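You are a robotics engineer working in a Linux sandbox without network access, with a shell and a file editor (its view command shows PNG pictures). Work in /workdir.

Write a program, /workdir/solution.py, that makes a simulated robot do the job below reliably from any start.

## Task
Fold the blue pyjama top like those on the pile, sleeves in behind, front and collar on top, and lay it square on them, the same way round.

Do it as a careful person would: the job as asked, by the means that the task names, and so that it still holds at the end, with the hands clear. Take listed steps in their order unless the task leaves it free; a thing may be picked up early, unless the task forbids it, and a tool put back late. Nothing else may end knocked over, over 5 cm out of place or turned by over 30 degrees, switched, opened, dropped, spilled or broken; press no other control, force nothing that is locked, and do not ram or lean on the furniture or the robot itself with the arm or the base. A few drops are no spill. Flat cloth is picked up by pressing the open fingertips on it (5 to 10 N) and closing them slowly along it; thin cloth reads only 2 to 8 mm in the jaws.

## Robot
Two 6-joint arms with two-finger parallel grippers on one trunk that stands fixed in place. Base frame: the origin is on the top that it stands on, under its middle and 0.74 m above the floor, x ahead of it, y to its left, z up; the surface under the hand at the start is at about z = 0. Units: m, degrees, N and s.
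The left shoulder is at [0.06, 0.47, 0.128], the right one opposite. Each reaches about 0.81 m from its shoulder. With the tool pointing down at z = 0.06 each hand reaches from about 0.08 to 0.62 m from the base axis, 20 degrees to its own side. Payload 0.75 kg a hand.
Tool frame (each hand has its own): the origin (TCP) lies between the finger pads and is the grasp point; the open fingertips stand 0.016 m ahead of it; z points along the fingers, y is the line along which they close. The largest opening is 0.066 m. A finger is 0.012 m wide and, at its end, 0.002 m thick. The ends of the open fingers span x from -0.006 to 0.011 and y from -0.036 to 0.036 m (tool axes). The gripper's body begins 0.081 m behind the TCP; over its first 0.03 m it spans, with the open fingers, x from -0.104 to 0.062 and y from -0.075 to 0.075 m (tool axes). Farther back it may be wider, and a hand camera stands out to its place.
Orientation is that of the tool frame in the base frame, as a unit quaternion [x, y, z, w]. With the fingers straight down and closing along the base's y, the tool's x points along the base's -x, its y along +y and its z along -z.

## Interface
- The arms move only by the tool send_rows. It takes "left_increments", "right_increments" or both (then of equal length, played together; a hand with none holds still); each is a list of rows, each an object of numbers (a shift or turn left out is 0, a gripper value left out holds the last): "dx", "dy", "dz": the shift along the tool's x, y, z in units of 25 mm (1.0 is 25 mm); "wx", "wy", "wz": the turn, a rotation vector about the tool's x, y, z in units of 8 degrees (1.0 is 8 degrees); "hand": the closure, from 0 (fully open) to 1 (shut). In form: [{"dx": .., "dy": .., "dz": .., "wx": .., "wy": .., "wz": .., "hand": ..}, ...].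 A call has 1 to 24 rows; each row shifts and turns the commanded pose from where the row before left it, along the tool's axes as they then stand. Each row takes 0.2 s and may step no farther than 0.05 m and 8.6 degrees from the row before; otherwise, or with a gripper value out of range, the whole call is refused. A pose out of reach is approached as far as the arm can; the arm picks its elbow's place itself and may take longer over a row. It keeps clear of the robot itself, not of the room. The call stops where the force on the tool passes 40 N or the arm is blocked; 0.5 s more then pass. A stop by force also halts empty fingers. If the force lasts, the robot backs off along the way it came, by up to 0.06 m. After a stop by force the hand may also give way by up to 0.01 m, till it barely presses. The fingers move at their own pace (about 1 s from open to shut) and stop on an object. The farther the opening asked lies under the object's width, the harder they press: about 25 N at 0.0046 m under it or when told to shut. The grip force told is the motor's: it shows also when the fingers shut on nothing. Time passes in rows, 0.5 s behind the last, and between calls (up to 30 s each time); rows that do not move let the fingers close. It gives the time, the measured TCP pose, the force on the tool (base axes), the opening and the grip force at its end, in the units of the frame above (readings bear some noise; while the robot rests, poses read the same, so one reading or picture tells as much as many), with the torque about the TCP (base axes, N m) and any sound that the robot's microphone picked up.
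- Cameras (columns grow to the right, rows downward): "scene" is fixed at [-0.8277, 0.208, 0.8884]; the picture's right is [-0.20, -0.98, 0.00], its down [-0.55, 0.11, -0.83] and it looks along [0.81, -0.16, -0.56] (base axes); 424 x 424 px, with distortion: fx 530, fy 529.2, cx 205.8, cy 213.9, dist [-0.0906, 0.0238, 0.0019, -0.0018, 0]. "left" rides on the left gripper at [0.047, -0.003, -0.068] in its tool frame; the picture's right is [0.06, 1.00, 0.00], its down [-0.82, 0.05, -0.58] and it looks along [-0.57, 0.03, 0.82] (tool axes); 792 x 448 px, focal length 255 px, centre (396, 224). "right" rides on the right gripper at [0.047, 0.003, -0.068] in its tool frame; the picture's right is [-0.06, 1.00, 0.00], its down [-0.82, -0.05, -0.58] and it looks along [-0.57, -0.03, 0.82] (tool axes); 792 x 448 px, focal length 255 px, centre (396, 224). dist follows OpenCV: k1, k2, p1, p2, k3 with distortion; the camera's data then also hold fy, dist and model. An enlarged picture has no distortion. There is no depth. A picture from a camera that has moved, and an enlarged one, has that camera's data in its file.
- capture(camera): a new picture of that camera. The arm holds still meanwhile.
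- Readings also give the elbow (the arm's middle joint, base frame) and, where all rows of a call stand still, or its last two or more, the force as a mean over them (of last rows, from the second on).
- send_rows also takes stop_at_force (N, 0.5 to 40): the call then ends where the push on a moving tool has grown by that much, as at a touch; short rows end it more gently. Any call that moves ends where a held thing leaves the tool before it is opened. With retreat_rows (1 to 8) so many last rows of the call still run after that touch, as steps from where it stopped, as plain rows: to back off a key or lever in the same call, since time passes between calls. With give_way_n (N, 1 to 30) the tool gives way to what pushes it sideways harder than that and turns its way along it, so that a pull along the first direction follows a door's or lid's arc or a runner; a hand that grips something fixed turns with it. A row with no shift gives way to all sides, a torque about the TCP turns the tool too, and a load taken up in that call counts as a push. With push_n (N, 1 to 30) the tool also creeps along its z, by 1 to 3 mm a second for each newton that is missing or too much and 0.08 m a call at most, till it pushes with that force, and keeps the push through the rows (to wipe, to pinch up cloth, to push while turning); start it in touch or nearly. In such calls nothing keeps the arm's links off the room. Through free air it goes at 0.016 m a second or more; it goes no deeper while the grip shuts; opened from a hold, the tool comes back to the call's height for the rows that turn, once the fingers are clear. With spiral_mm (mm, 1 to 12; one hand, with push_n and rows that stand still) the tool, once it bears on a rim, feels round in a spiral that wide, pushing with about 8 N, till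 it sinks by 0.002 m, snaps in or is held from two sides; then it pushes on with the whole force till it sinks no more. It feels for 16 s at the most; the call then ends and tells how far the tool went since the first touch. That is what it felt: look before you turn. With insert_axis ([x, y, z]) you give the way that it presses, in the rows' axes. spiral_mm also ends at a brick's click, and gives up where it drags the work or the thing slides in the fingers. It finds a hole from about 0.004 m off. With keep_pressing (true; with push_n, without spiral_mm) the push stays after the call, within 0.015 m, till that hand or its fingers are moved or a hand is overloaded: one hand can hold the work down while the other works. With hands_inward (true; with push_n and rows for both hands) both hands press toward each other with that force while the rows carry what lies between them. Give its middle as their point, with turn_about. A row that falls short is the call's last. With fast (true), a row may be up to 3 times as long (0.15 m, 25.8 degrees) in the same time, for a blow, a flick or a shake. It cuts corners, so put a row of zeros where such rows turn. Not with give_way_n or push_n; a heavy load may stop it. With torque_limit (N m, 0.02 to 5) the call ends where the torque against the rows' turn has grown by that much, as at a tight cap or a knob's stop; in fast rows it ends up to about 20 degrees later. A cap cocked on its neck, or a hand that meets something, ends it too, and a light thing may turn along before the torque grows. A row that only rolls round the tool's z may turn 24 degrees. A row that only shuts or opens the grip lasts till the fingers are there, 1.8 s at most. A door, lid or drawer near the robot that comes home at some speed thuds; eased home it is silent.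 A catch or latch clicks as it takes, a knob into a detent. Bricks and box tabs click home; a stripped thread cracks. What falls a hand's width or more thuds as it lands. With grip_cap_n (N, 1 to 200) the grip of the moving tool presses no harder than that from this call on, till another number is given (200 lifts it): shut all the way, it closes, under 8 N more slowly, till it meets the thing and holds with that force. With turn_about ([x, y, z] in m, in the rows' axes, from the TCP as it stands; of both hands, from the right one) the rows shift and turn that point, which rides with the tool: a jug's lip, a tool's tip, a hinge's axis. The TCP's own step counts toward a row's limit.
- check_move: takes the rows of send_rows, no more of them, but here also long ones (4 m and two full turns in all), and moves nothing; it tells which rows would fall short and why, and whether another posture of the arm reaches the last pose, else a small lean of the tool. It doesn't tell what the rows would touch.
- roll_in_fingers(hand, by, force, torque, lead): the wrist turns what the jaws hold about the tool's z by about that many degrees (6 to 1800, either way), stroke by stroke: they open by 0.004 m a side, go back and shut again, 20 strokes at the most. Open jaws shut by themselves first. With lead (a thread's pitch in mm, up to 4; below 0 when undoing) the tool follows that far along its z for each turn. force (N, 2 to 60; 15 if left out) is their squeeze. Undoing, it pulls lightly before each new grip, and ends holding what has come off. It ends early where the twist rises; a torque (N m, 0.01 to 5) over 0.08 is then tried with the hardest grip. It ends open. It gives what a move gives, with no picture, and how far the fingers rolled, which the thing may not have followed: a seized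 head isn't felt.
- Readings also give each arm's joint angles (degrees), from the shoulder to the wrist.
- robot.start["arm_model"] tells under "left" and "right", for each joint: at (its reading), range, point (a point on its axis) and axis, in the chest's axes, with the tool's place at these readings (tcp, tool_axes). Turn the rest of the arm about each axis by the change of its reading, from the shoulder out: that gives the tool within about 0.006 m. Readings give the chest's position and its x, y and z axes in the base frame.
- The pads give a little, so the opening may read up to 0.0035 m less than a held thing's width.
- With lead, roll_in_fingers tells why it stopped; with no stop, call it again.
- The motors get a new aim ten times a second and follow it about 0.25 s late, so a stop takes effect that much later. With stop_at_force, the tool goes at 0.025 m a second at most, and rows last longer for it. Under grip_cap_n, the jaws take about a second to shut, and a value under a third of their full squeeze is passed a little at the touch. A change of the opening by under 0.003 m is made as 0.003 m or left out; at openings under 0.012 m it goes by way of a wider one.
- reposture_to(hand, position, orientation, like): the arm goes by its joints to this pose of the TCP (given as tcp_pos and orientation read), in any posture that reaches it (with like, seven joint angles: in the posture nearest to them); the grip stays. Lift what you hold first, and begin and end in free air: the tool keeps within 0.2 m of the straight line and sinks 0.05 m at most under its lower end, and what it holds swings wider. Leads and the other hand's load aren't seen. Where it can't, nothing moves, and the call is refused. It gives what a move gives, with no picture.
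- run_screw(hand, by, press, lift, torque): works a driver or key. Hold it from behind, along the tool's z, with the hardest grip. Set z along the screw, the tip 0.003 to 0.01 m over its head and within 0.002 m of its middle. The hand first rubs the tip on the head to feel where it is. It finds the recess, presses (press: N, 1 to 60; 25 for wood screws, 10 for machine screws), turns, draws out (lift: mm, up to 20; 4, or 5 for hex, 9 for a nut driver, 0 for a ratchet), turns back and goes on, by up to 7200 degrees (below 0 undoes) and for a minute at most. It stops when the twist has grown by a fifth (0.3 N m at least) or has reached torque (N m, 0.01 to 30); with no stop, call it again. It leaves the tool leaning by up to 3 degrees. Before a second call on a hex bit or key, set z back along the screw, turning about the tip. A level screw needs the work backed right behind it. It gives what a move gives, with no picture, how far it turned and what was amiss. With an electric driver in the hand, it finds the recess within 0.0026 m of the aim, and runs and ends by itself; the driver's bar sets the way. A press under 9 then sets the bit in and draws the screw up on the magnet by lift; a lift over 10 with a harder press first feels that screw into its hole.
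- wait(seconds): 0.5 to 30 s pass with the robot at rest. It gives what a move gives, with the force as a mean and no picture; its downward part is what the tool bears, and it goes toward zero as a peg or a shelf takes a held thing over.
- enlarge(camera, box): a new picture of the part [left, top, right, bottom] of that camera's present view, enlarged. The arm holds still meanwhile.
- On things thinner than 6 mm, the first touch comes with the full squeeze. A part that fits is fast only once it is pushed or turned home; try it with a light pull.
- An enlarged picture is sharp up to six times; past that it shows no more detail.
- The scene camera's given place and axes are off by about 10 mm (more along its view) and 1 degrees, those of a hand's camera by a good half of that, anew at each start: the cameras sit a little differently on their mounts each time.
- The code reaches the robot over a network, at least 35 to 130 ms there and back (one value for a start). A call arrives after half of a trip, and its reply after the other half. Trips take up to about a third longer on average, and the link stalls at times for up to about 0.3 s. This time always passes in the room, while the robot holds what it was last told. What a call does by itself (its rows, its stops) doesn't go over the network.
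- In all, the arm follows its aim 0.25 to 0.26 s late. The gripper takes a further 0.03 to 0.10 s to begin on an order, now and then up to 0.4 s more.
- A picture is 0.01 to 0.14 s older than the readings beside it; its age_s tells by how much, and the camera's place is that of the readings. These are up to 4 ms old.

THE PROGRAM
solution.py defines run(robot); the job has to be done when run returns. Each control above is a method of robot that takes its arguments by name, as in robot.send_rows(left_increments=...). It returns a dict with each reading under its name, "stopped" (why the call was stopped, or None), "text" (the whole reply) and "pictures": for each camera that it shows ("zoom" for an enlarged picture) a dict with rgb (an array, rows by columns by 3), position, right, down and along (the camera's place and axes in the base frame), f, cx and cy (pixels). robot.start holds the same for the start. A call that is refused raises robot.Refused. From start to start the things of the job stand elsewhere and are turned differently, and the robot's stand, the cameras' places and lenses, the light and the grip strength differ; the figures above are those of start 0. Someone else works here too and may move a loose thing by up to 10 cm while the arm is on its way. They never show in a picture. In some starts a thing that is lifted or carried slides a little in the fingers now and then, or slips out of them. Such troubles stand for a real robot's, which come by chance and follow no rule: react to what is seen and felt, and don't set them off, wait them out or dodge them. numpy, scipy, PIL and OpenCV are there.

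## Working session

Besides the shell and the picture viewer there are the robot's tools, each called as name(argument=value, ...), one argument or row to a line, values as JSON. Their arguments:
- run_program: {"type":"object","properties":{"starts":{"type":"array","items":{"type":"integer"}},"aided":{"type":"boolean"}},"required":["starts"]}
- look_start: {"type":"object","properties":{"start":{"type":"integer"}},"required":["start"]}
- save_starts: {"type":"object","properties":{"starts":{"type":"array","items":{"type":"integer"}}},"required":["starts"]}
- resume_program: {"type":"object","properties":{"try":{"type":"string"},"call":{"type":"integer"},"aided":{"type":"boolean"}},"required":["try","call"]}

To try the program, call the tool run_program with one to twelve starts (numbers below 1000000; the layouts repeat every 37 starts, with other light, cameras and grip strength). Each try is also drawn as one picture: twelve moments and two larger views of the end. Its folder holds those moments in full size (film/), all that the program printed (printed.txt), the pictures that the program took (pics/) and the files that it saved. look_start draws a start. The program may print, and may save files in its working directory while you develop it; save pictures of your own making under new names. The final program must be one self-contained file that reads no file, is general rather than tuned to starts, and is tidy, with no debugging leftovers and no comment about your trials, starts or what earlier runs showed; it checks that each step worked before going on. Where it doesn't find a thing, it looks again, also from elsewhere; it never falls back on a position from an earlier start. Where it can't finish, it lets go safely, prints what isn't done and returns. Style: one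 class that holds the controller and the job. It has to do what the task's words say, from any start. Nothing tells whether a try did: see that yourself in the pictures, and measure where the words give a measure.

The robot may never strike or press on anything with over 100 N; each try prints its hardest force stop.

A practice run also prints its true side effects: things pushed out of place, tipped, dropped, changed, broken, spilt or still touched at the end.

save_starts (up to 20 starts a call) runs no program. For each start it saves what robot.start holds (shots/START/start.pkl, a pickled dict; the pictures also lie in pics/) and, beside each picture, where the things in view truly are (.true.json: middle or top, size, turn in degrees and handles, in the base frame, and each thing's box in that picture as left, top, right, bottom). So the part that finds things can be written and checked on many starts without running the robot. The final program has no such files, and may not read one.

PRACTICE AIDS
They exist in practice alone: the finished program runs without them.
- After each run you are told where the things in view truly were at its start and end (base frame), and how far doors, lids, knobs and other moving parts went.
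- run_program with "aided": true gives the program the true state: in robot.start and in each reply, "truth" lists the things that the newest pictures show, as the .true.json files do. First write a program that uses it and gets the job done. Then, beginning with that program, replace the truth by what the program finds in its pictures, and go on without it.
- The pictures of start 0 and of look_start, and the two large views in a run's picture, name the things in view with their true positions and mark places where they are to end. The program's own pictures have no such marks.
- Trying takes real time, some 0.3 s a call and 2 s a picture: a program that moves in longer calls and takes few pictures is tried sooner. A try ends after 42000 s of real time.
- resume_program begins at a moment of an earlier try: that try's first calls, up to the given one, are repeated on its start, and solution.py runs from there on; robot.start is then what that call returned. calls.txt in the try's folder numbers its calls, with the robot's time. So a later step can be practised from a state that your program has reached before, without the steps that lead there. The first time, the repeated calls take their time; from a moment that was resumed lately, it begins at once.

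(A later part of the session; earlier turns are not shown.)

```bash
cd /workdir; ls; cat src/a_head.py; cat src/e31.py; wc -l src/*.py | tail -50
```

```text
__pycache__
build.sh
final.sh
old
pics
queue.txt
runs
shots
solution.py
src
src_017
src_022
src_024
src_025
src_027
src_028
src_041
src_047
src_054
start0
tools
v
"""Fold the blue pyjama top and lay it on the pile."""
import itertools

import cv2
import numpy as np
from scipy import ndimage
from scipy.optimize import least_squares
from scipy.spatial.transform import Rotation
from scipy.stats import theilslopes

SIDES = ("left", "right")
SIGN = {"left": 1, "right": -1}
OTHER = {"left": "right", "right": "left"}
UP = np.array([0.0, 0.0, 1.0])

# The arm: shoulder, links, joint limits, and the fingers in the tool frame.
SHOULDER = {hand: np.array([0.06, 0.47 * SIGN[hand], 0.128]) for hand in SIDES}
UPPER_ARM, FOREARM, HAND = np.array([0.06, 0.0, 0.3]), 0.3, 0.2
JOINT_MIN = np.array([-165.0, -96.0, 28.0, -115.0, 12.0, -162.0])
JOINT_MAX = np.array([165.0, 64.0, 168.0, 115.0, 117.0, 162.0])
FLANGE_TO_TOOL = np.array([[0.0, 0.0, 1.0], [0.0, 1.0, 0.0], [-1.0, 0.0, 0.0]])
FINGER_TIPS = np.array([[0.0063, -0.0347, 0.02], [0.0063, 0.0347, 0.02]])
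TIP = 0.016

# By how many degrees friction makes each joint trail its command.
FRICTION = np.array([0.2, 0.7, 0.58, 0.1, 0.3, 0.1])

# The hand as balls (x, y, z in the tool frame, radius), and what stands round it (radius, height).
HAND_BALLS = np.array(
    [[x, side * y, z, radius] for side in (1, -1) for x, y, z, radius in (
        (0.004, 0.039, -0.002, 0.008), (-0.003, 0.049, -0.046, 0.011), (-0.007, 0.07, -0.088, 0.012),
        (-0.098, 0.015, -0.113, 0.014), (0.0, 0.04, -0.105, 0.018))]
    + [[0.053, 0, -0.086, 0.009], [0, 0, -0.03, 0.01], [-0.055, 0, -0.12, 0.015], [0, 0, -0.159, 0.041],
       [0, 0, -0.203, 0.028]])
BALL_RADII = np.r_[HAND_BALLS[:, 3], np.full(6, 0.04)]
ARM_BASE, POST_FOOT = (0.117, 0.096), (0.055, 0.072)
WORK_DEPTH, WORK_WIDTH = 0.56, 0.63

# The pile: half its side and its height. Pushed this far off its middle, it slides along these curves (1/m).
HALF, HALF_SEEN, PILE_TOP = 0.1, 0.092, 0.05
PUSH_OFFSETS, PUSH_CURVES = np.array([-0.054, -0.04, 0.0, 0.04, 0.054]), np.array([-6.5, -3.5, 0.0, 3.5, 6.5])
PUSHES = np.meshgrid(np.arange(4), PUSH_CURVES, np.arange(0, 0.25, 0.015), indexing="ij")

# The fingertips push at this level, after this run-up, to which they come down from this far behind and this high.
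PUSH_LEVEL, PUSH_RUN_UP, PUSH_ABOVE = 0.01, 0.03, (0.025, 0.11)

# By how much cloth and arm give in a push: along it, and in degrees for each unit of its curve.
PUSH_GIVE = (0.005, 0.5)
PUSH_STYLES = [(hand, style) for style in ((30, 0), (30, 180), (18, 0), (18, 180)) for hand in SIDES]

# The print on a folded top: x across it, y toward the collar, z above the table.
STARS = np.array([[-0.0094, -0.0209, 0.0492], [0.0398, -0.0552, 0.0513], [-0.0565, -0.0582, 0.0493],
                  [-0.0616, -0.0008, 0.0421], [0.0437, 0.0009, 0.0421]])

# Held out by its cuffs, the blue top is stretched when the hands feel this pull; each then gives way by this much.
TAUT_PULL, EASE = 11.0, 0.028

# Half its span from cuff to cuff. Taken from a heap, less is left between the hands, and this much on the longer side.
FULL_SPAN, HEAP_SPAN, HEAP_SLEEVE = 0.42, 0.347, 0.4

# How far off the robot's middle it is laid out, and how far its collar lies beyond the big star.
BESIDE, COLLAR = 0.17, 0.109

# Along the cloth from its hem to the big star it measures at least this much, unless it is rucked.
SMOOTH_LENGTH = 0.279
FOLD_PINCH, FOLD_OPENINGS, UNROLL_WAY = (0.014, 0.1), (0.036, 0.042, 0.05), [(0.015, 0.08), (0.03, 0.13), (-0.02, 0.11), (-0.05, 0.06), (-0.06, 0.024)]

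# Where it is pinched (beyond the big star, off its middle line): beside the collar, and on the fold along its side.
NECK_PINCH, SIDE_PINCH, FOLD_MARGIN = (0.077, 0.088), (0.075, 0.1), 0.018

# What the jaws read with any cloth in them, and with all layers of the doubled top.
HELD, ALL_LAYERS = 0.0012, 0.0028
NECK_OPENINGS, NECK_FORCE, LINE_OPENINGS = (0.024, 0.027, 0.03, 0.033), 4.0, (0.045, 0.052, 0.06)

# The way on which the top is laid out from its cuffs: distance from its hem, and height.
SPREAD_WAY = [(-0.02, 0.36), (0.0, 0.31), (0.11, 0.18), (0.235, 0.09)]

# The way on which it is lifted by its side: the shares of its way and of its turn to the pile, its offset and its height.
RISE = [(0, 0, 0.1, 0.08), (0.05, 0, 0.1, 0.2), (0.25, 0.25, 0.08, 0.28), (0.45, 0.5, 0.05, 0.36), (0.62, 0.8, 0.02, 0.44)]

# The way on which it is laid on the pile in pleats: across the pile, toward its collar, above its top, and how much
# higher and farther across than the collar's end the folded end is held.
HANG = [(-0.008, 0.1, 0.49, 0.0, 0.0), (0.007, 0.06, 0.535, 0.0, 0.0)]
PLEATS = [[(0.017, 0.06, 0.5, 0.0, 0.0), (0.072, 0.06, 0.41, 0.0, 0.0)],
          [(0.01, 0.045, 0.32, 0.005, -0.005), (-0.05, 0.032, 0.27, 0.01, -0.01), (-0.142, 0.014, 0.207, 0.01, -0.02)],
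          [(-0.108, 0.012, 0.195, 0.01, -0.016), (-0.03, 0.008, 0.168, 0.007, -0.006)],
          [(0.037, 0.006, 0.11, 0.003, 0.002), (0.068, 0.005, 0.06, 0.0, 0.004), (0.075, 0.005, 0.042, 0.0, 0.004)]]
SIDE_LEANS, SWEEP, CANT, FAR_HEM, SPREADS = (35, 35), 0.015, 0.0, 0.48, 9

# While it hangs, it is held this much farther toward the collar, and its folded end this much higher, by the pile's side.
SWAY, TILT = {1: 0.024, -1: 0.024}, {1: 0.008, -1: 0.02}

# The hands draw apart by this share of their height, so that the cloth stays taut between them.
TAUT = 0.02

# Hands that reach out lean away from the robot, so what hangs from them comes down farther out by this much.
DRIFT = np.array([0.003, 0.0])

# How far cloth may peek out on each side of the folded top before it is tucked in; how deep, and at what lean.
PEEKS, TUCK_DEPTH, TUCK_LEAN = np.array([0.016, 0.018, 0.018, 0.013]), 0.015, 50

# Successive strokes on one side: how far beside the peak each is made, and at what height.
STROKES = [(0.0, 0.058), (-0.012, 0.062), (0.012, 0.059)]

# The map of the table: its columns run along x and its rows along y.
CELL, MAP_CORNER, MAP_SHAPE = 0.002, np.array([-0.2, -0.7]), (700, 450)
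MAP = np.stack(np.meshgrid(np.arange(MAP_SHAPE[1]), np.arange(MAP_SHAPE[0])), -1) * CELL + MAP_CORNER

# Spread of the joints' zero errors (degrees) and of the camera's seat (mm, degrees).
ERROR_SPREAD = np.array([1.5, 1.0, 1.2, 2.5, 2.5, 2.5, 4.0, 4.0, 4.0, 0.6, 0.6, 0.6])


def closure_for(opening):
    return 1 - opening / 0.066


def unit(v):
    v = np.asarray(v, float)
    return v / np.linalg.norm(v)


def angle_of(x, y):
    return np.degrees(np.arctan2(y, x))


def heading(v):
    return angle_of(v[..., 0], v[..., 1])


def direction(angle):
    return np.stack([np.cos(np.radians(angle)), np.sin(np.radians(angle))], -1)


def wrap(angle):
    return (angle + 180.0) % 360.0 - 180.0


def at(xy, z):
    """Points of the plane, given a third value."""
    return np.stack(np.broadcast_arrays(xy[..., 0], xy[..., 1], z), -1)


def rot(axis, angle):
    """Rotation by so many degrees about axis 0, 1 or 2."""
    c, s = np.cos(np.radians(angle)), np.sin(np.radians(angle))
    i, j = (axis + 1) % 3, (axis + 2) % 3
    m = np.zeros(np.shape(angle) + (3, 3))
    m[..., axis, axis], m[..., i, i], m[..., i, j], m[..., j, i], m[..., j, j] = 1.0, c, -s, s, c
    return m


def tool(yaw, lean=0.0, roll=0.0):
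    """Fingers down, leaning toward the heading yaw and closing across it, then rolled."""
    return rot(2, yaw) @ rot(1, 180.0 - lean) @ rot(2, -roll)


def touching(xy, axes, z=0.0):
    """The pose at which the fingertips stand on the level z at xy."""
    drop = -TIP * axes[..., 2, 2] + np.maximum(0.006 * axes[..., 2, 0], -0.011 * axes[..., 2, 0])
    return at(xy - TIP * axes[..., :2, 2], z + drop), axes


def forward(hand, q):
    """TCP position and tool axes for six joint angles."""
    s = -SIGN[hand]
    upper = rot(2, s * q[..., 0]) @ rot(1, q[..., 1])
    fore = upper @ rot(1, q[..., 2] - 90.0)
    flange = fore @ rot(0, s * q[..., 3]) @ rot(1, q[..., 4]) @ rot(0, s * q[..., 5])
    return SHOULDER[hand] + upper @ UPPER_ARM + FOREARM * fore[..., 0] + HAND * flange[..., 0], flange @ FLANGE_TO_TOOL


def inverse(hand, p, axes):
    """Elbow-up joint angles for TCP poses; not a number beyond the arm's length."""
    s, upper = -SIGN[hand], np.linalg.norm(UPPER_ARM)
    wrist = p - HAND * axes[..., 2] - SHOULDER[hand]
    out, span = np.hypot(wrist[..., 0], wrist[..., 1]), np.linalg.norm(wrist, axis=-1)
    span = np.where((span > 0.06) & (span < upper + FOREARM), span, np.nan)
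    rise = np.arctan2(wrist[..., 2], out) + np.arccos((upper ** 2 + span ** 2 - FOREARM ** 2) / (2 * upper * span))
    shoulder = 90.0 - np.degrees(rise + np.arctan2(UPPER_ARM[0], UPPER_ARM[2]))
    dip = -angle_of(out - upper * np.cos(rise), wrist[..., 2] - upper * np.sin(rise))
    m = np.swapaxes(rot(2, heading(wrist)) @ rot(1, dip), -1, -2) @ axes @ FLANGE_TO_TOOL.T
    return np.stack([s * heading(wrist), shoulder, dip - shoulder + 90.0, s * angle_of(-m[..., 2, 0], m[..., 1, 0]),
                     np.degrees(np.arccos(np.clip(m[..., 0, 0], -1, 1))), s * angle_of(m[..., 0, 2], m[..., 0, 1])], -1)


def arm_balls(hand, p, axes):
    """Centres of the balls that cover hand and forearm, and the upper arm's direction."""
    q = inverse(hand, p, axes)
    upper = rot(2, -SIGN[hand] * q[..., 0]) @ rot(1, q[..., 1])
    wrist, elbow = (p - HAND * axes[..., 2])[..., None, :], (SHOULDER[hand] + upper @ UPPER_ARM)[..., None, :]
    centres = [p[..., None, :] + HAND_BALLS[:, :3] @ np.swapaxes(axes, -1, -2),
               wrist + np.linspace(0, 1, 7)[1:, None] * (elbow - wrist)]
    return np.concatenate(centres, -2), upper[..., 2]


def clearance(hand, p, axes):
    """Room between the arm and its own base, its upper arm and the post."""
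    centres, upper = arm_balls(hand, p, axes)

    def from_drum(xy, radius, height):
        return np.maximum(np.linalg.norm(centres[..., :2] - xy, axis=-1) - radius, centres[..., 2] - height)

    offset = centres - SHOULDER[hand]
    along = np.clip((offset * upper[..., None, :]).sum(-1), 0.0, 0.3)[..., None] * upper[..., None, :]
    own = np.minimum(from_drum(SHOULDER[hand][:2], *ARM_BASE), np.linalg.norm(offset - along, axis=-1) - 0.057)
    own[..., len(HAND_BALLS):] = np.inf
    pole = np.hypot(centres[..., 0] - 0.033 + 0.34 * centres[..., 2], centres[..., 1]) - 0.023
    return (np.minimum(np.minimum(own, pole), from_drum(0.0, *POST_FOOT)) - BALL_RADII).min(-1)


def separation(left, right):
    """Room between the two arms in these poses."""
    a, b = arm_balls("left", *left)[0], arm_balls("right", *right)[0]
    gaps = np.linalg.norm(a[..., :, None, :] - b[..., None, :, :], axis=-1) - BALL_RADII[:, None] - BALL_RADII
    return gaps.min((-1, -2))


def reaches(hand, p, axes, room=0.012):
    """Whether the arm takes these poses with its joints off their limits and with room to spare."""
    q = inverse(hand, p, axes)
    front = (arm_balls(hand, p, axes)[0][..., 0] + BALL_RADII).max(-1)
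    return ((q > JOINT_MIN) & (q < JOINT_MAX)).all(-1) & (clearance(hand, p, axes) > room) & (front < WORK_DEPTH)


def pushed(pile, side, curve, length):
    """A pile's pose (x, y, yaw) after a push along an arc, and the pose of the fingertips behind it."""
    turn = np.degrees(curve * length)
    start = pile[..., 2] + 90.0 * side
    centre = pile[..., :2] + (length * np.sinc(turn / 360))[..., None] * direction(start + turn / 2)
    aside = np.interp(curve, PUSH_CURVES, PUSH_OFFSETS)[..., None]
    tips = centre - HALF * direction(start + turn) + aside * direction(start + turn - 90)
    return at(centre, pile[..., 2] + turn), at(tips, start + turn)


def drawn_back(tips, distance):
    return at(tips[..., :2] - distance * direction(tips[..., 2]), tips[..., 2])


def pushing_pose(tips, style, z=PUSH_LEVEL):
    return touching(tips[..., :2], tool(tips[..., 2], *style), z)


def pose_miss(pile, goal):
    """How far piles are from a pose, with 5 degrees counted as a centimetre."""
    return np.hypot(np.linalg.norm(pile[..., :2] - goal[:2], axis=-1), wrap(pile[..., 2] - goal[2]) / 500)


def project(view, points):
    """Pixels and depths of points of the base frame."""
    v = (np.asarray(points) - view["origin"]) @ view["axes"]
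    return view["centre"] + view["f"] * v[..., :2] / np.maximum(v[..., 2:], 1e-3), v[..., 2]


def on_plane(view, pixels, z=0.0):
    """Where the rays of pixels meet the level z."""
    xy = (np.asarray(pixels, float) - view["centre"]) / view["f"]
    rays = np.concatenate([xy, np.ones_like(xy[..., :1])], -1) @ view["axes"].T
    return view["origin"] + rays * (z - view["origin"][2]) / np.minimum(rays[..., 2:], -1e-3)


def fit_rigid(model, seen):
    """Turn (degrees) and shift that lay model points on seen points, in the plane."""
    a, b = model - model.mean(0), seen - seen.mean(0)
    angle = angle_of((a * b).sum(), (a[:, 0] * b[:, 1] - a[:, 1] * b[:, 0]).sum())
    return angle, seen.mean(0) - rot(2, angle)[:2, :2] @ model.mean(0)


def largest_blob(mask):
    labels, count = ndimage.label(mask, np.ones((3, 3)))
    return labels == 1 + np.argmax(np.bincount(labels.ravel())[1:]) if count else mask


def disc(radius):
    return cv2.getStructuringElement(cv2.MORPH_ELLIPSE, (2 * radius + 1, 2 * radius + 1))


def opened(mask, radius):
    return cv2.morphologyEx(mask.astype(np.uint8), cv2.MORPH_OPEN, disc(radius)) > 0


def closed(mask, radius):
    return cv2.morphologyEx(mask.astype(np.uint8), cv2.MORPH_CLOSE, disc(radius)) > 0


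def grown(mask, radius):
    return cv2.dilate(mask.astype(np.uint8), disc(radius)) > 0


def colours(view):
    """The picture's channels, smoothed and scaled so that the table is white."""
    rgb = cv2.GaussianBlur(view["rgb"].astype(np.float32), (0, 0), 0.9) / view["white"]
    return rgb[..., 0], rgb[..., 1], rgb[..., 2]


def solid(mask):
    """A mask of cloth on the map with its specks dropped and its print filled in."""
    return ndimage.binary_fill_holes(closed(opened(mask, 1), 9))


def pink_mask(channels):
    """The pink cloth, told by its want of green, which is the same in warm and in cold light."""
    r, g, b = (np.log(channel + 0.02) for channel in channels)
    want = (r + b) / 2 - g
    return opened((want > 0.085) & (want < 0.38) & (r > b - 0.03) & (channels[0] > 0.12), 1)


def blue_mask(rgb):
    """The blue cloth in a picture whose colours are scaled so that the table is white."""
    r, g, b = np.moveaxis(cv2.GaussianBlur(rgb, (0, 0), 0.7), -1, 0)
    return (b - r > 0.055 + 0.14 * b) & (g - r > 0.33 * (b - r)) & (b > g)


def green_mask(rgb):
    r, g, b = np.moveaxis(cv2.GaussianBlur(rgb, (0, 0), 0.7), -1, 0)
    return opened((g > 1.15 * r + 0.01) & (g > 1.08 * b + 0.01), 1)


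def print_blobs(view, cloth):
    """Middles and areas of the light patches that the cloth's mask encloses."""
    red = colours(view)[0] + colours(view)[1]
    labels, count = ndimage.label(ndimage.binary_fill_holes(cloth) & ~cloth)
    blobs = []
    for index in range(1, count + 1):
        hole = labels == index
        if hole.sum() < 6:
            continue
        near = grown(hole, 2)
        ground, light = np.median(red[grown(hole, 4) & ~near]), np.percentile(red[hole], 90)
        if light > 1.15 * ground and np.percentile(red[near], 3) > 0.6 * ground:
            weight = np.clip(((red - ground) / (light - ground) - 0.2) / 0.6, 0, 1) * near
            blobs.append((*ndimage.center_of_mass(weight)[::-1], weight.sum()))
    return np.array(sorted(blobs, key=lambda blob: -blob[2])[:8]).reshape(-1, 3)


def match_stars(view, cloth, z):
    """Which stars of the print show at which pixels, or None."""
    blobs = print_blobs(view, cloth)
    if len(blobs) < 4:
        return None
    seen, model, best = on_plane(view, blobs[:, :2], z)[:, :2], STARS[:, :2], None
    for big, other, star in itertools.product(range(2), range(len(seen)), range(1, 5)):
        if other == big:
            continue
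        got = complex(*(seen[other] - seen[big])) / complex(*(model[star] - model[0]))
        if not 0.7 < abs(got) < 1.4:
            continue
        laid = (model - model[0]) @ np.array([[got.real, got.imag], [-got.imag, got.real]]) + seen[big]
        gaps = np.linalg.norm(laid[:, None] - seen[None], axis=2)
        cost = np.minimum(gaps.min(1), 0.018).sum() + 0.02 * big
        stars = np.flatnonzero(gaps.min(1) < 0.018)
        if len(stars) >= 4 and (best is None or cost < best[0]):
            best = (cost, stars, blobs[gaps.argmin(1)[stars], :2])
    return best and best[1:]


def finger_tips(brightest):
    """Pixels of the open fingers' upper corners, from each pixel's greatest brightness so far."""
    labels, _ = ndimage.label(opened(brightest[:300] < 0.55, 1))
    tips = []
    for side, column in ((1, 190), (-1, 600)):
        rows, cols = np.nonzero(labels == np.bincount(labels[200:260, column], minlength=2)[1:].argmax() + 1)
        if not len(rows):
            return None
        corner = np.argmax(side * cols - 1.5 * rows)
        tips.append([cols[corner], rows[corner]])
    tips = np.array(tips, float)
    return tips if (np.abs(tips - [[303, 175], [489, 175]]) < 45).all() else None


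def to_cell(xy):
    """Column and row in the map of the table."""
    return (np.asarray(xy)[..., :2] - MAP_CORNER) / CELL


def on_map(image, xy):
    """The values of a map at spots of the table."""
    column, row = np.moveaxis(np.rint(to_cell(xy)).astype(int), -1, 0)
    return image[row.clip(0, MAP_SHAPE[0] - 1), column.clip(0, MAP_SHAPE[1] - 1)]


def far_edge(mosaic):
    """The x at which the table ends, or as far as the hands may go."""
    logs = np.log(cv2.GaussianBlur(mosaic, (0, 0), 1.0) + 0.02)
    logs[ndimage.minimum_filter(mosaic.min(2), 5) < 0.25] = np.nan
    features = np.dstack([logs[..., 0] - logs[..., 2], 0.4 * logs[..., 1]])[np.abs(MAP[:, 0, 1]) < 0.4]
    step = np.linalg.norm(features[:, 6:] - features[:, :-6], axis=2)
    share = ndimage.maximum_filter1d(step > 0.045, 9, axis=1).sum(0) / np.isfinite(step).sum(0).clip(150)
    edges = MAP[0, 3:-3, 0][(share > 0.7) & (MAP[0, 3:-3, 0] > 0.3)]
    return min(edges[0] + 0.008, WORK_DEPTH) if len(edges) else WORK_DEPTH


def fit_square(inside, shown, expected):
    """The pose (x, y, yaw) of a square of the pile's size that best covers a mask of the map."""
    evidence = np.where(shown, np.where(inside, 1, -1), 0).astype(np.float32)
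    near = np.linalg.norm(MAP - expected[:2], axis=2) < 0.16
    offsets = np.stack(np.meshgrid(*[np.arange(-80, 81)] * 2), -1) * CELL
    offers = []
    for yaw in expected[2] + np.arange(-44, 45, 2):
        beyond = np.abs(offsets @ rot(2, yaw)[:2, :2]).max(-1) - HALF_SEEN
        score = near * cv2.filter2D(evidence, -1, np.clip(0.5 - beyond / 0.03, 0, 1).astype(np.float32))
        offers.append((score.max() * (CELL / HALF_SEEN / 2) ** 2, *MAP[np.unravel_index(score.argmax(), MAP_SHAPE)], yaw))
    return np.array(max(offers)[1:]) if max(offers)[0] > 0.45 else None


def farthest_spots(mask):
    """Two spots just inside the ends of a mask's longest chord, the left one first."""
    cells = MAP[mask]
    rim = cv2.convexHull(cells.astype(np.float32))[:, 0]
    spans = np.linalg.norm(rim[:, None] - rim, axis=2)
    ends = rim[list(np.unravel_index(spans.argmax(), spans.shape))]
    return [cells[np.linalg.norm(cells - end, axis=1) < 0.026].mean(0) for end in ends[np.argsort(-ends[:, 1])]]


def extent(cells, axis, where):
    """From where to where along an axis cells lie, on the line at which the other coordinate has a value."""
    on_line = cells[np.abs(cells[:, 1 - axis] - where) < 0.003, axis]
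    return (on_line.min(), on_line.max()) if len(on_line) else (0.0, 0.0)


def big_star(cloth, mosaic):
    """Where the big star shows on the blue top, or None."""
    star = largest_blob(opened(cloth & ~blue_mask(mosaic) & (mosaic[..., 0] > 0.45), 1))
    return MAP[star].mean(0) if star.sum() * CELL ** 2 > 0.0004 else None


def measure_top(cloth, mosaic, toward):
    """The measures of the top if it lies flat and doubled over, its print up and its collar about toward; else None.

    Its origin is the middle of the fold; from there its axes run to the hem and across.
    """
    star, across = big_star(cloth, mosaic), np.linspace(-0.11, 0.11, 23)
    if star is None:
        return None
    axes = rot(2, heading(toward))[:2, :2]
    edges = np.array([extent((MAP[cloth] - star) @ axes, 0, v) for v in across])
    slopes, offsets = np.transpose([theilslopes(edge, across)[:2] for edge in edges.T])
    waves = np.percentile(np.abs(edges - offsets - across[:, None] * slopes), 80, axis=0)
    axes = axes @ rot(2, -np.degrees(np.arctan(slopes[0])))[:2, :2]
    top = dict(origin=star + offsets[0] * axes[:, 0], axes=axes, length=offsets[1] - offsets[0], star=-offsets[0])
    flat = (waves < [0.012, 0.022]).all() and abs(slopes[1] - slopes[0]) < 0.2
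    return top if flat and 0.17 < top["length"] < 0.29 and 0.02 < top["star"] < 0.115 else None


def side_profile(cells, side):
    """One side of the top on the pile: where along it it reaches out farthest, how far, and where its edge lies."""
    cells = cells @ rot(2, 90 * side)[:2, :2]
    places = np.linspace(-0.1, 0.1, 51)
    reach = np.array([extent(cells, 0, place)[1] for place in places])
    return np.median(places[reach > reach.max() - 0.003]), reach.max(), np.percentile(reach[np.abs(places) < 0.075], 30)
BL = [0, 3, 6, 10, 12, 16, 18, 19, 23, 24, 34, 35]
def skewed(d):
    P = [[list(w) for w in part] for part in PLEATS]
    for w, k in ((P[0][1], 0.5), (P[1][0], 1), (P[1][1], 1), (P[1][2], 0.2)):
        w[0] += k * d * 0.5; w[4] += k * d
    return P
WAYS = {1: [(0.0, 0.06), (-0.05, 0.06), (-0.062, 0.024)], 2: UNROLL_WAY, 3: [(0.015, 0.08), (0.07, 0.19), (0.0, 0.14), (-0.05, 0.06), (-0.06, 0.024)]}
#          margin skew tilt cant ruck
DESIGN = [(18, 30, 10, 35, 1), (18, 15, 10, 35, 0), (26, 30, 10, 35, 0), (26, 15, 10, 35, 0), (18, 30, 20, 35, 0), (18, 15, 20, 35, 2),
          (26, 30, 20, 35, 3), (26, 15, 20, 35, 0), (26, 0, 10, 50, 2), (26, 15, 15, 50, 0), (26, 30, 15, 35, 1), (22, 22, 15, 35, 3)]
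VARS = [dict(SIDE_LEANS=(35, 30), FOLD_MARGIN=d[0] / 1000, CANT=d[3], PLEATS=skewed(-d[1] / 1000), FAR_HEM=0.44, TILT={-1: d[2] / 1000, 1: 0.008},
             SIDE_PINCH=(0.075, 0.103), SPREADS=2, RUCK1=d[4], UNROLL_WAY=WAYS[d[4] or 2]) for d in DESIGN]
def experiment(f):
    k = BL.index(f.number() % 37); globals().update(VARS[k]); print("DESIGN", DESIGN[k]); open("variant.txt", "w").write(" ".join(map(str, DESIGN[k]))); f.tag = "heap"
    f.neaten = lambda: len(f.outline())
    try: f.fold()
    except GiveUp: print(traceback.format_exc()); f.let_go()
   449 src/a_head.py
   517 src/b_ctrl.py
   131 src/c1_push.py
   152 src/c2_spread.py
   141 src/c3_fold.py
   212 src/dev.py
    27 src/e10.py
     8 src/e11.py
    26 src/e12.py
    27 src/e13.py
    12 src/e14.py
    26 src/e15.py
    15 src/e16.py
    12 src/e17.py
    17 src/e18.py
    20 src/e19.py
    11 src/e20.py
    12 src/e21.py
    15 src/e22.py
    18 src/e23.py
    14 src/e24.py
    22 src/e25.py
     8 src/e26.py
    30 src/e27.py
    34 src/e28.py
     8 src/e29.py
     5 src/e30.py
    17 src/e31.py
    22 src/e4.py
    27 src/e5.py
    90 src/e6.py
   112 src/e7.py
    69 src/e8.py
    31 src/e9.py
     4 src/z_run.py
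  2341 total
```

```bash
cd /workdir; cat src/c3_fold.py
```

```text
    # --------------------------------------------------- folding onto the pile

    def spot_pile(self):
        """See exactly where the pile stands, by its print."""
        for hand in sorted(SIDES, key=lambda hand: -SIGN[hand] * self.side):
            self.settle_at(self.viewpoint(hand, 0.12))
            sight = self.sight_pile(hand)[1]
            if sight:
                seen = [on_plane(sight, pixel, STARS[star, 2])[:2] for pixel, star in zip(sight["pixels"], sight["stars"])]
                yaw, shift = fit_rigid(STARS[sight["stars"], :2], np.array(seen))
                self.pile = np.r_[shift, yaw]
                return
        self.locate_pile(hand)

    def fold_onto_pile(self, top):
        """Pinch the top along one side fold, hang it over the pile and lay it down in pleats. Tells if it held."""
        toward, sign = top["axes"][:, 0], np.sign(top["axes"][1, 1] * self.side)
        inner, outer = SIDES[self.side > 0], SIDES[self.side < 0]
        ends = {inner: min(top["star"] + SIDE_PINCH[0], top["length"] - 0.02), outer: FOLD_MARGIN}
        size = max(top["length"], top["star"] + 0.11)
        span, off_middle = ends[inner] - ends[outer], (ends[inner] + ends[outer] - size) / 2
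        start, facing = heading(toward), {inner: 180, outer: 0}
        lying, goal = top["origin"] + size / 2 * toward, start + wrap(self.pile[2] + 90 - start)
        yaw, lean = (a.ravel() for a in np.meshgrid(np.arange(-30, 31, 5.0), np.arange(-45, 46, 2.5)))
        last = grips = self.pair({hand: (*touching(top["origin"] + top["axes"] @ [ends[hand], sign * SIDE_PINCH[1]],
                                                   tool(start + facing[hand] + yaw, lean)),
                                         0.3 * (lean - SIDE_LEANS[hand == outer]) ** 2 + 4 * yaw ** 2) for hand in SIDES})
        leans = {hand: np.degrees(np.arcsin(grips[hand][1][:2, 2] @ direction(start + facing[hand]))) for hand in SIDES}
        stages = [[(lying + moved * (self.pile[:2] - lying), start + turned * (goal - start), across, 0, z, 0, 0)
                   for moved, turned, across, z in RISE]]
        stages += [[(self.pile[:2] - DRIFT, goal, across, on, PILE_TOP + z, tilt, skew)
                    for across, on, z, tilt, skew in stage] for stage in [HANG] + PLEATS]
        for stage in stages:
            for index, (middle, angle, across, on, z, tilt, skew) in enumerate(stage):
                ahead, out = direction(angle), sign * direction(angle + 90)
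                hanging = np.clip((z - PILE_TOP - 0.04) / 0.16, 0, 1)
                on, tilt = on + hanging * SWAY[self.side], tilt + hanging * TILT[self.side]
                centre = at(middle + (on + off_middle) * ahead + across * out, z)
                half = at(np.sqrt((span + TAUT * z) ** 2 - tilt ** 2 - skew ** 2) * ahead - skew * out, -tilt) / 2
                last = stage[index] = self.carrying({inner: (centre + half, angle + 180, leans[inner], 1.0, 0.0),
                                                     outer: (centre - half, angle, leans[outer], 4.0, CANT * np.clip((z - 0.24) / 0.1, 0, 1))}, last)
        nudges = {hand: 0.004 * way * toward - 0.004 * sign * top["axes"][:, 1] for hand, way in ((inner, 0), (outer, 1))}
        if not (self.pinch(grips, LINE_OPENINGS, nudges, least=ALL_LAYERS) and self.lay(*stages)):
            self.let_go()
            return False
        self.hold_still(SIDES, [0.6, 0.6])
        swept = {hand: (self.aim(hand)[0] + at(SWEEP * out, 0.0), self.aim(hand)[1]) for hand in SIDES}
        self.move(*[{hand: self.nearest(hand, p - back * axes[:, 2], axes) for hand, (p, axes) in swept.items()}
                    for back in (0.0, 0.04)], step=0.02)
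        self.move(self.lifted(SIDES, 0.08))
        return True

    def lay(self, rise, hang, *pleats):
        """Carry the pinched top through its poses, letting it hang still before it is lowered. Tells if it held."""
        if not (self.carry(rise, 0.04) and self.carry(hang, 0.02)):
            return False
        self.state = self.robot.wait(seconds=1.0)
        return all(self.carry(pleat, 0.022) for pleat in pleats)

    def outline(self):
        """The cells that the blue top covers on the pile, in the pile's axes."""
        hand = SIDES[self.side < 0]
        self.settle_at({hand: self.overhead(hand, at(self.pile, 0.07), 0.42), OTHER[hand]: self.aside(OTHER[hand])})
        rgb, shown = self.from_above(self.look(hand), 0.062)
        cells = MAP[largest_blob(opened(solid(blue_mask(rgb) & shown), 3))]
        return (cells - self.pile[:2]) @ rot(2, self.pile[2])[:2, :2]

    def tuck(self, side, place, reach, edge, level):
        """Scoop up what peeks out at a place on one side of the folded top, and push it in just above the pile."""
        axes, rim, clear = rot(2, self.pile[2] + 90 * side)[:2, :2], HALF + 0.018, max(reach, HALF) + 0.025
        profile = [(clear, 0.13), (clear, 0.038), (rim, 0.038), (rim, level + 0.003)]
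        profile += [(out, level) for out in np.linspace(rim, edge - TUCK_DEPTH, 5)[1:]]
        way = [at(self.pile[:2] + axes @ [out, place], z) for out, z in profile + [(clear, level + 0.003)]]
        hand = SIDES[self.side < 0]
        p, leans, cost = self.fingertip_offers(hand, way[1], heading(-axes[:, 0]), TUCK_LEAN, 20, 90)
        if not np.isfinite(cost[reaches(hand, p, leans)]).any():
            return
        lean = self.cheapest(hand, p, leans, cost)[1]
        self.travel({hand: self.nearest(hand, *touching(way[0][:2], lean, way[0][2]))}, 1.0)
        self.feel_along(hand, way[1:], lean)
        self.move(self.lifted([hand], 0.08))

    def neaten(self):
        """Tuck in what peeks out of the folded top, unless that shoves it along. Tells whether it lies square."""
        strokes, first = [STROKES[:count] for count in (1, 2, 1, 3)], None
        while True:
            cells = self.outline()
            if not len(cells):
                return False
            places, reach, edges = np.transpose([side_profile(cells, side) for side in range(4)])
            first = edges if first is None else first
            peeks = reach - np.maximum(edges, HALF - 0.008)
            worth = np.array([len(left) > 0 for left in strokes]) & (peeks < 0.09) & (np.roll(edges - first, 2) < 0.01)
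            excess = (peeks - PEEKS) * worth
            if excess.max() <= 0:
                return (peeks < np.maximum(PEEKS, 0.015)).all() and (np.abs(edges - HALF) < 0.025).all()
            side = excess.argmax()
            beside, level = strokes[side].pop(0)
            self.tuck(side, places[side] + beside, reach[side], min(edges[side], HALF + 0.005), level)

    # ----------------------------------------------------------------- the job

    def fold(self):
        """Fold the top onto the pile. Tells whether it lies there neatly."""
        self.calibrate()
        self.side = 1 if self.pile[1] > 0 else -1
        self.survey(np.array([0.3, -0.08 * self.side]))
        self.edge = far_edge(self.mosaic)
        self.locate_pile(SIDES[self.side < 0])
        self.stage_pile()
        for _ in range(3):
            top = self.lay_out()
            self.spot_pile()
            if self.fold_onto_pile(top):
                self.cloth[:] = False
                return self.neaten()
        raise RuntimeError("the blue top keeps slipping from the fingers")

    def put_pile_back(self):
        """Slide the pile back to where it stood. Tells whether it is there."""
        return self.pile_home is None or self.slide_pile(self.pile_home)

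    def withdraw(self):
        """Let go of whatever the hands still hold, and take them out of the way."""
        if min(self.gap(hand) for hand in SIDES) < 0.05:
            self.let_go()
        self.travel({hand: self.aside(hand) for hand in SIDES})
        return True

    def work(self):
        """Do the job, and tell what is left undone."""
        for step, lack in ((self.fold, "The blue top does not lie neatly on the pile"),
                           (self.withdraw, "The hands are not clear"),
                           (self.put_pile_back, "The pile is not back in its place"),
                           (self.withdraw, "The hands are not clear")):
            try:
                if not step():
                    print(f"{lack}.")
            except (RuntimeError, self.robot.Refused) as trouble:
                print(f"{lack}: {trouble}.")
```

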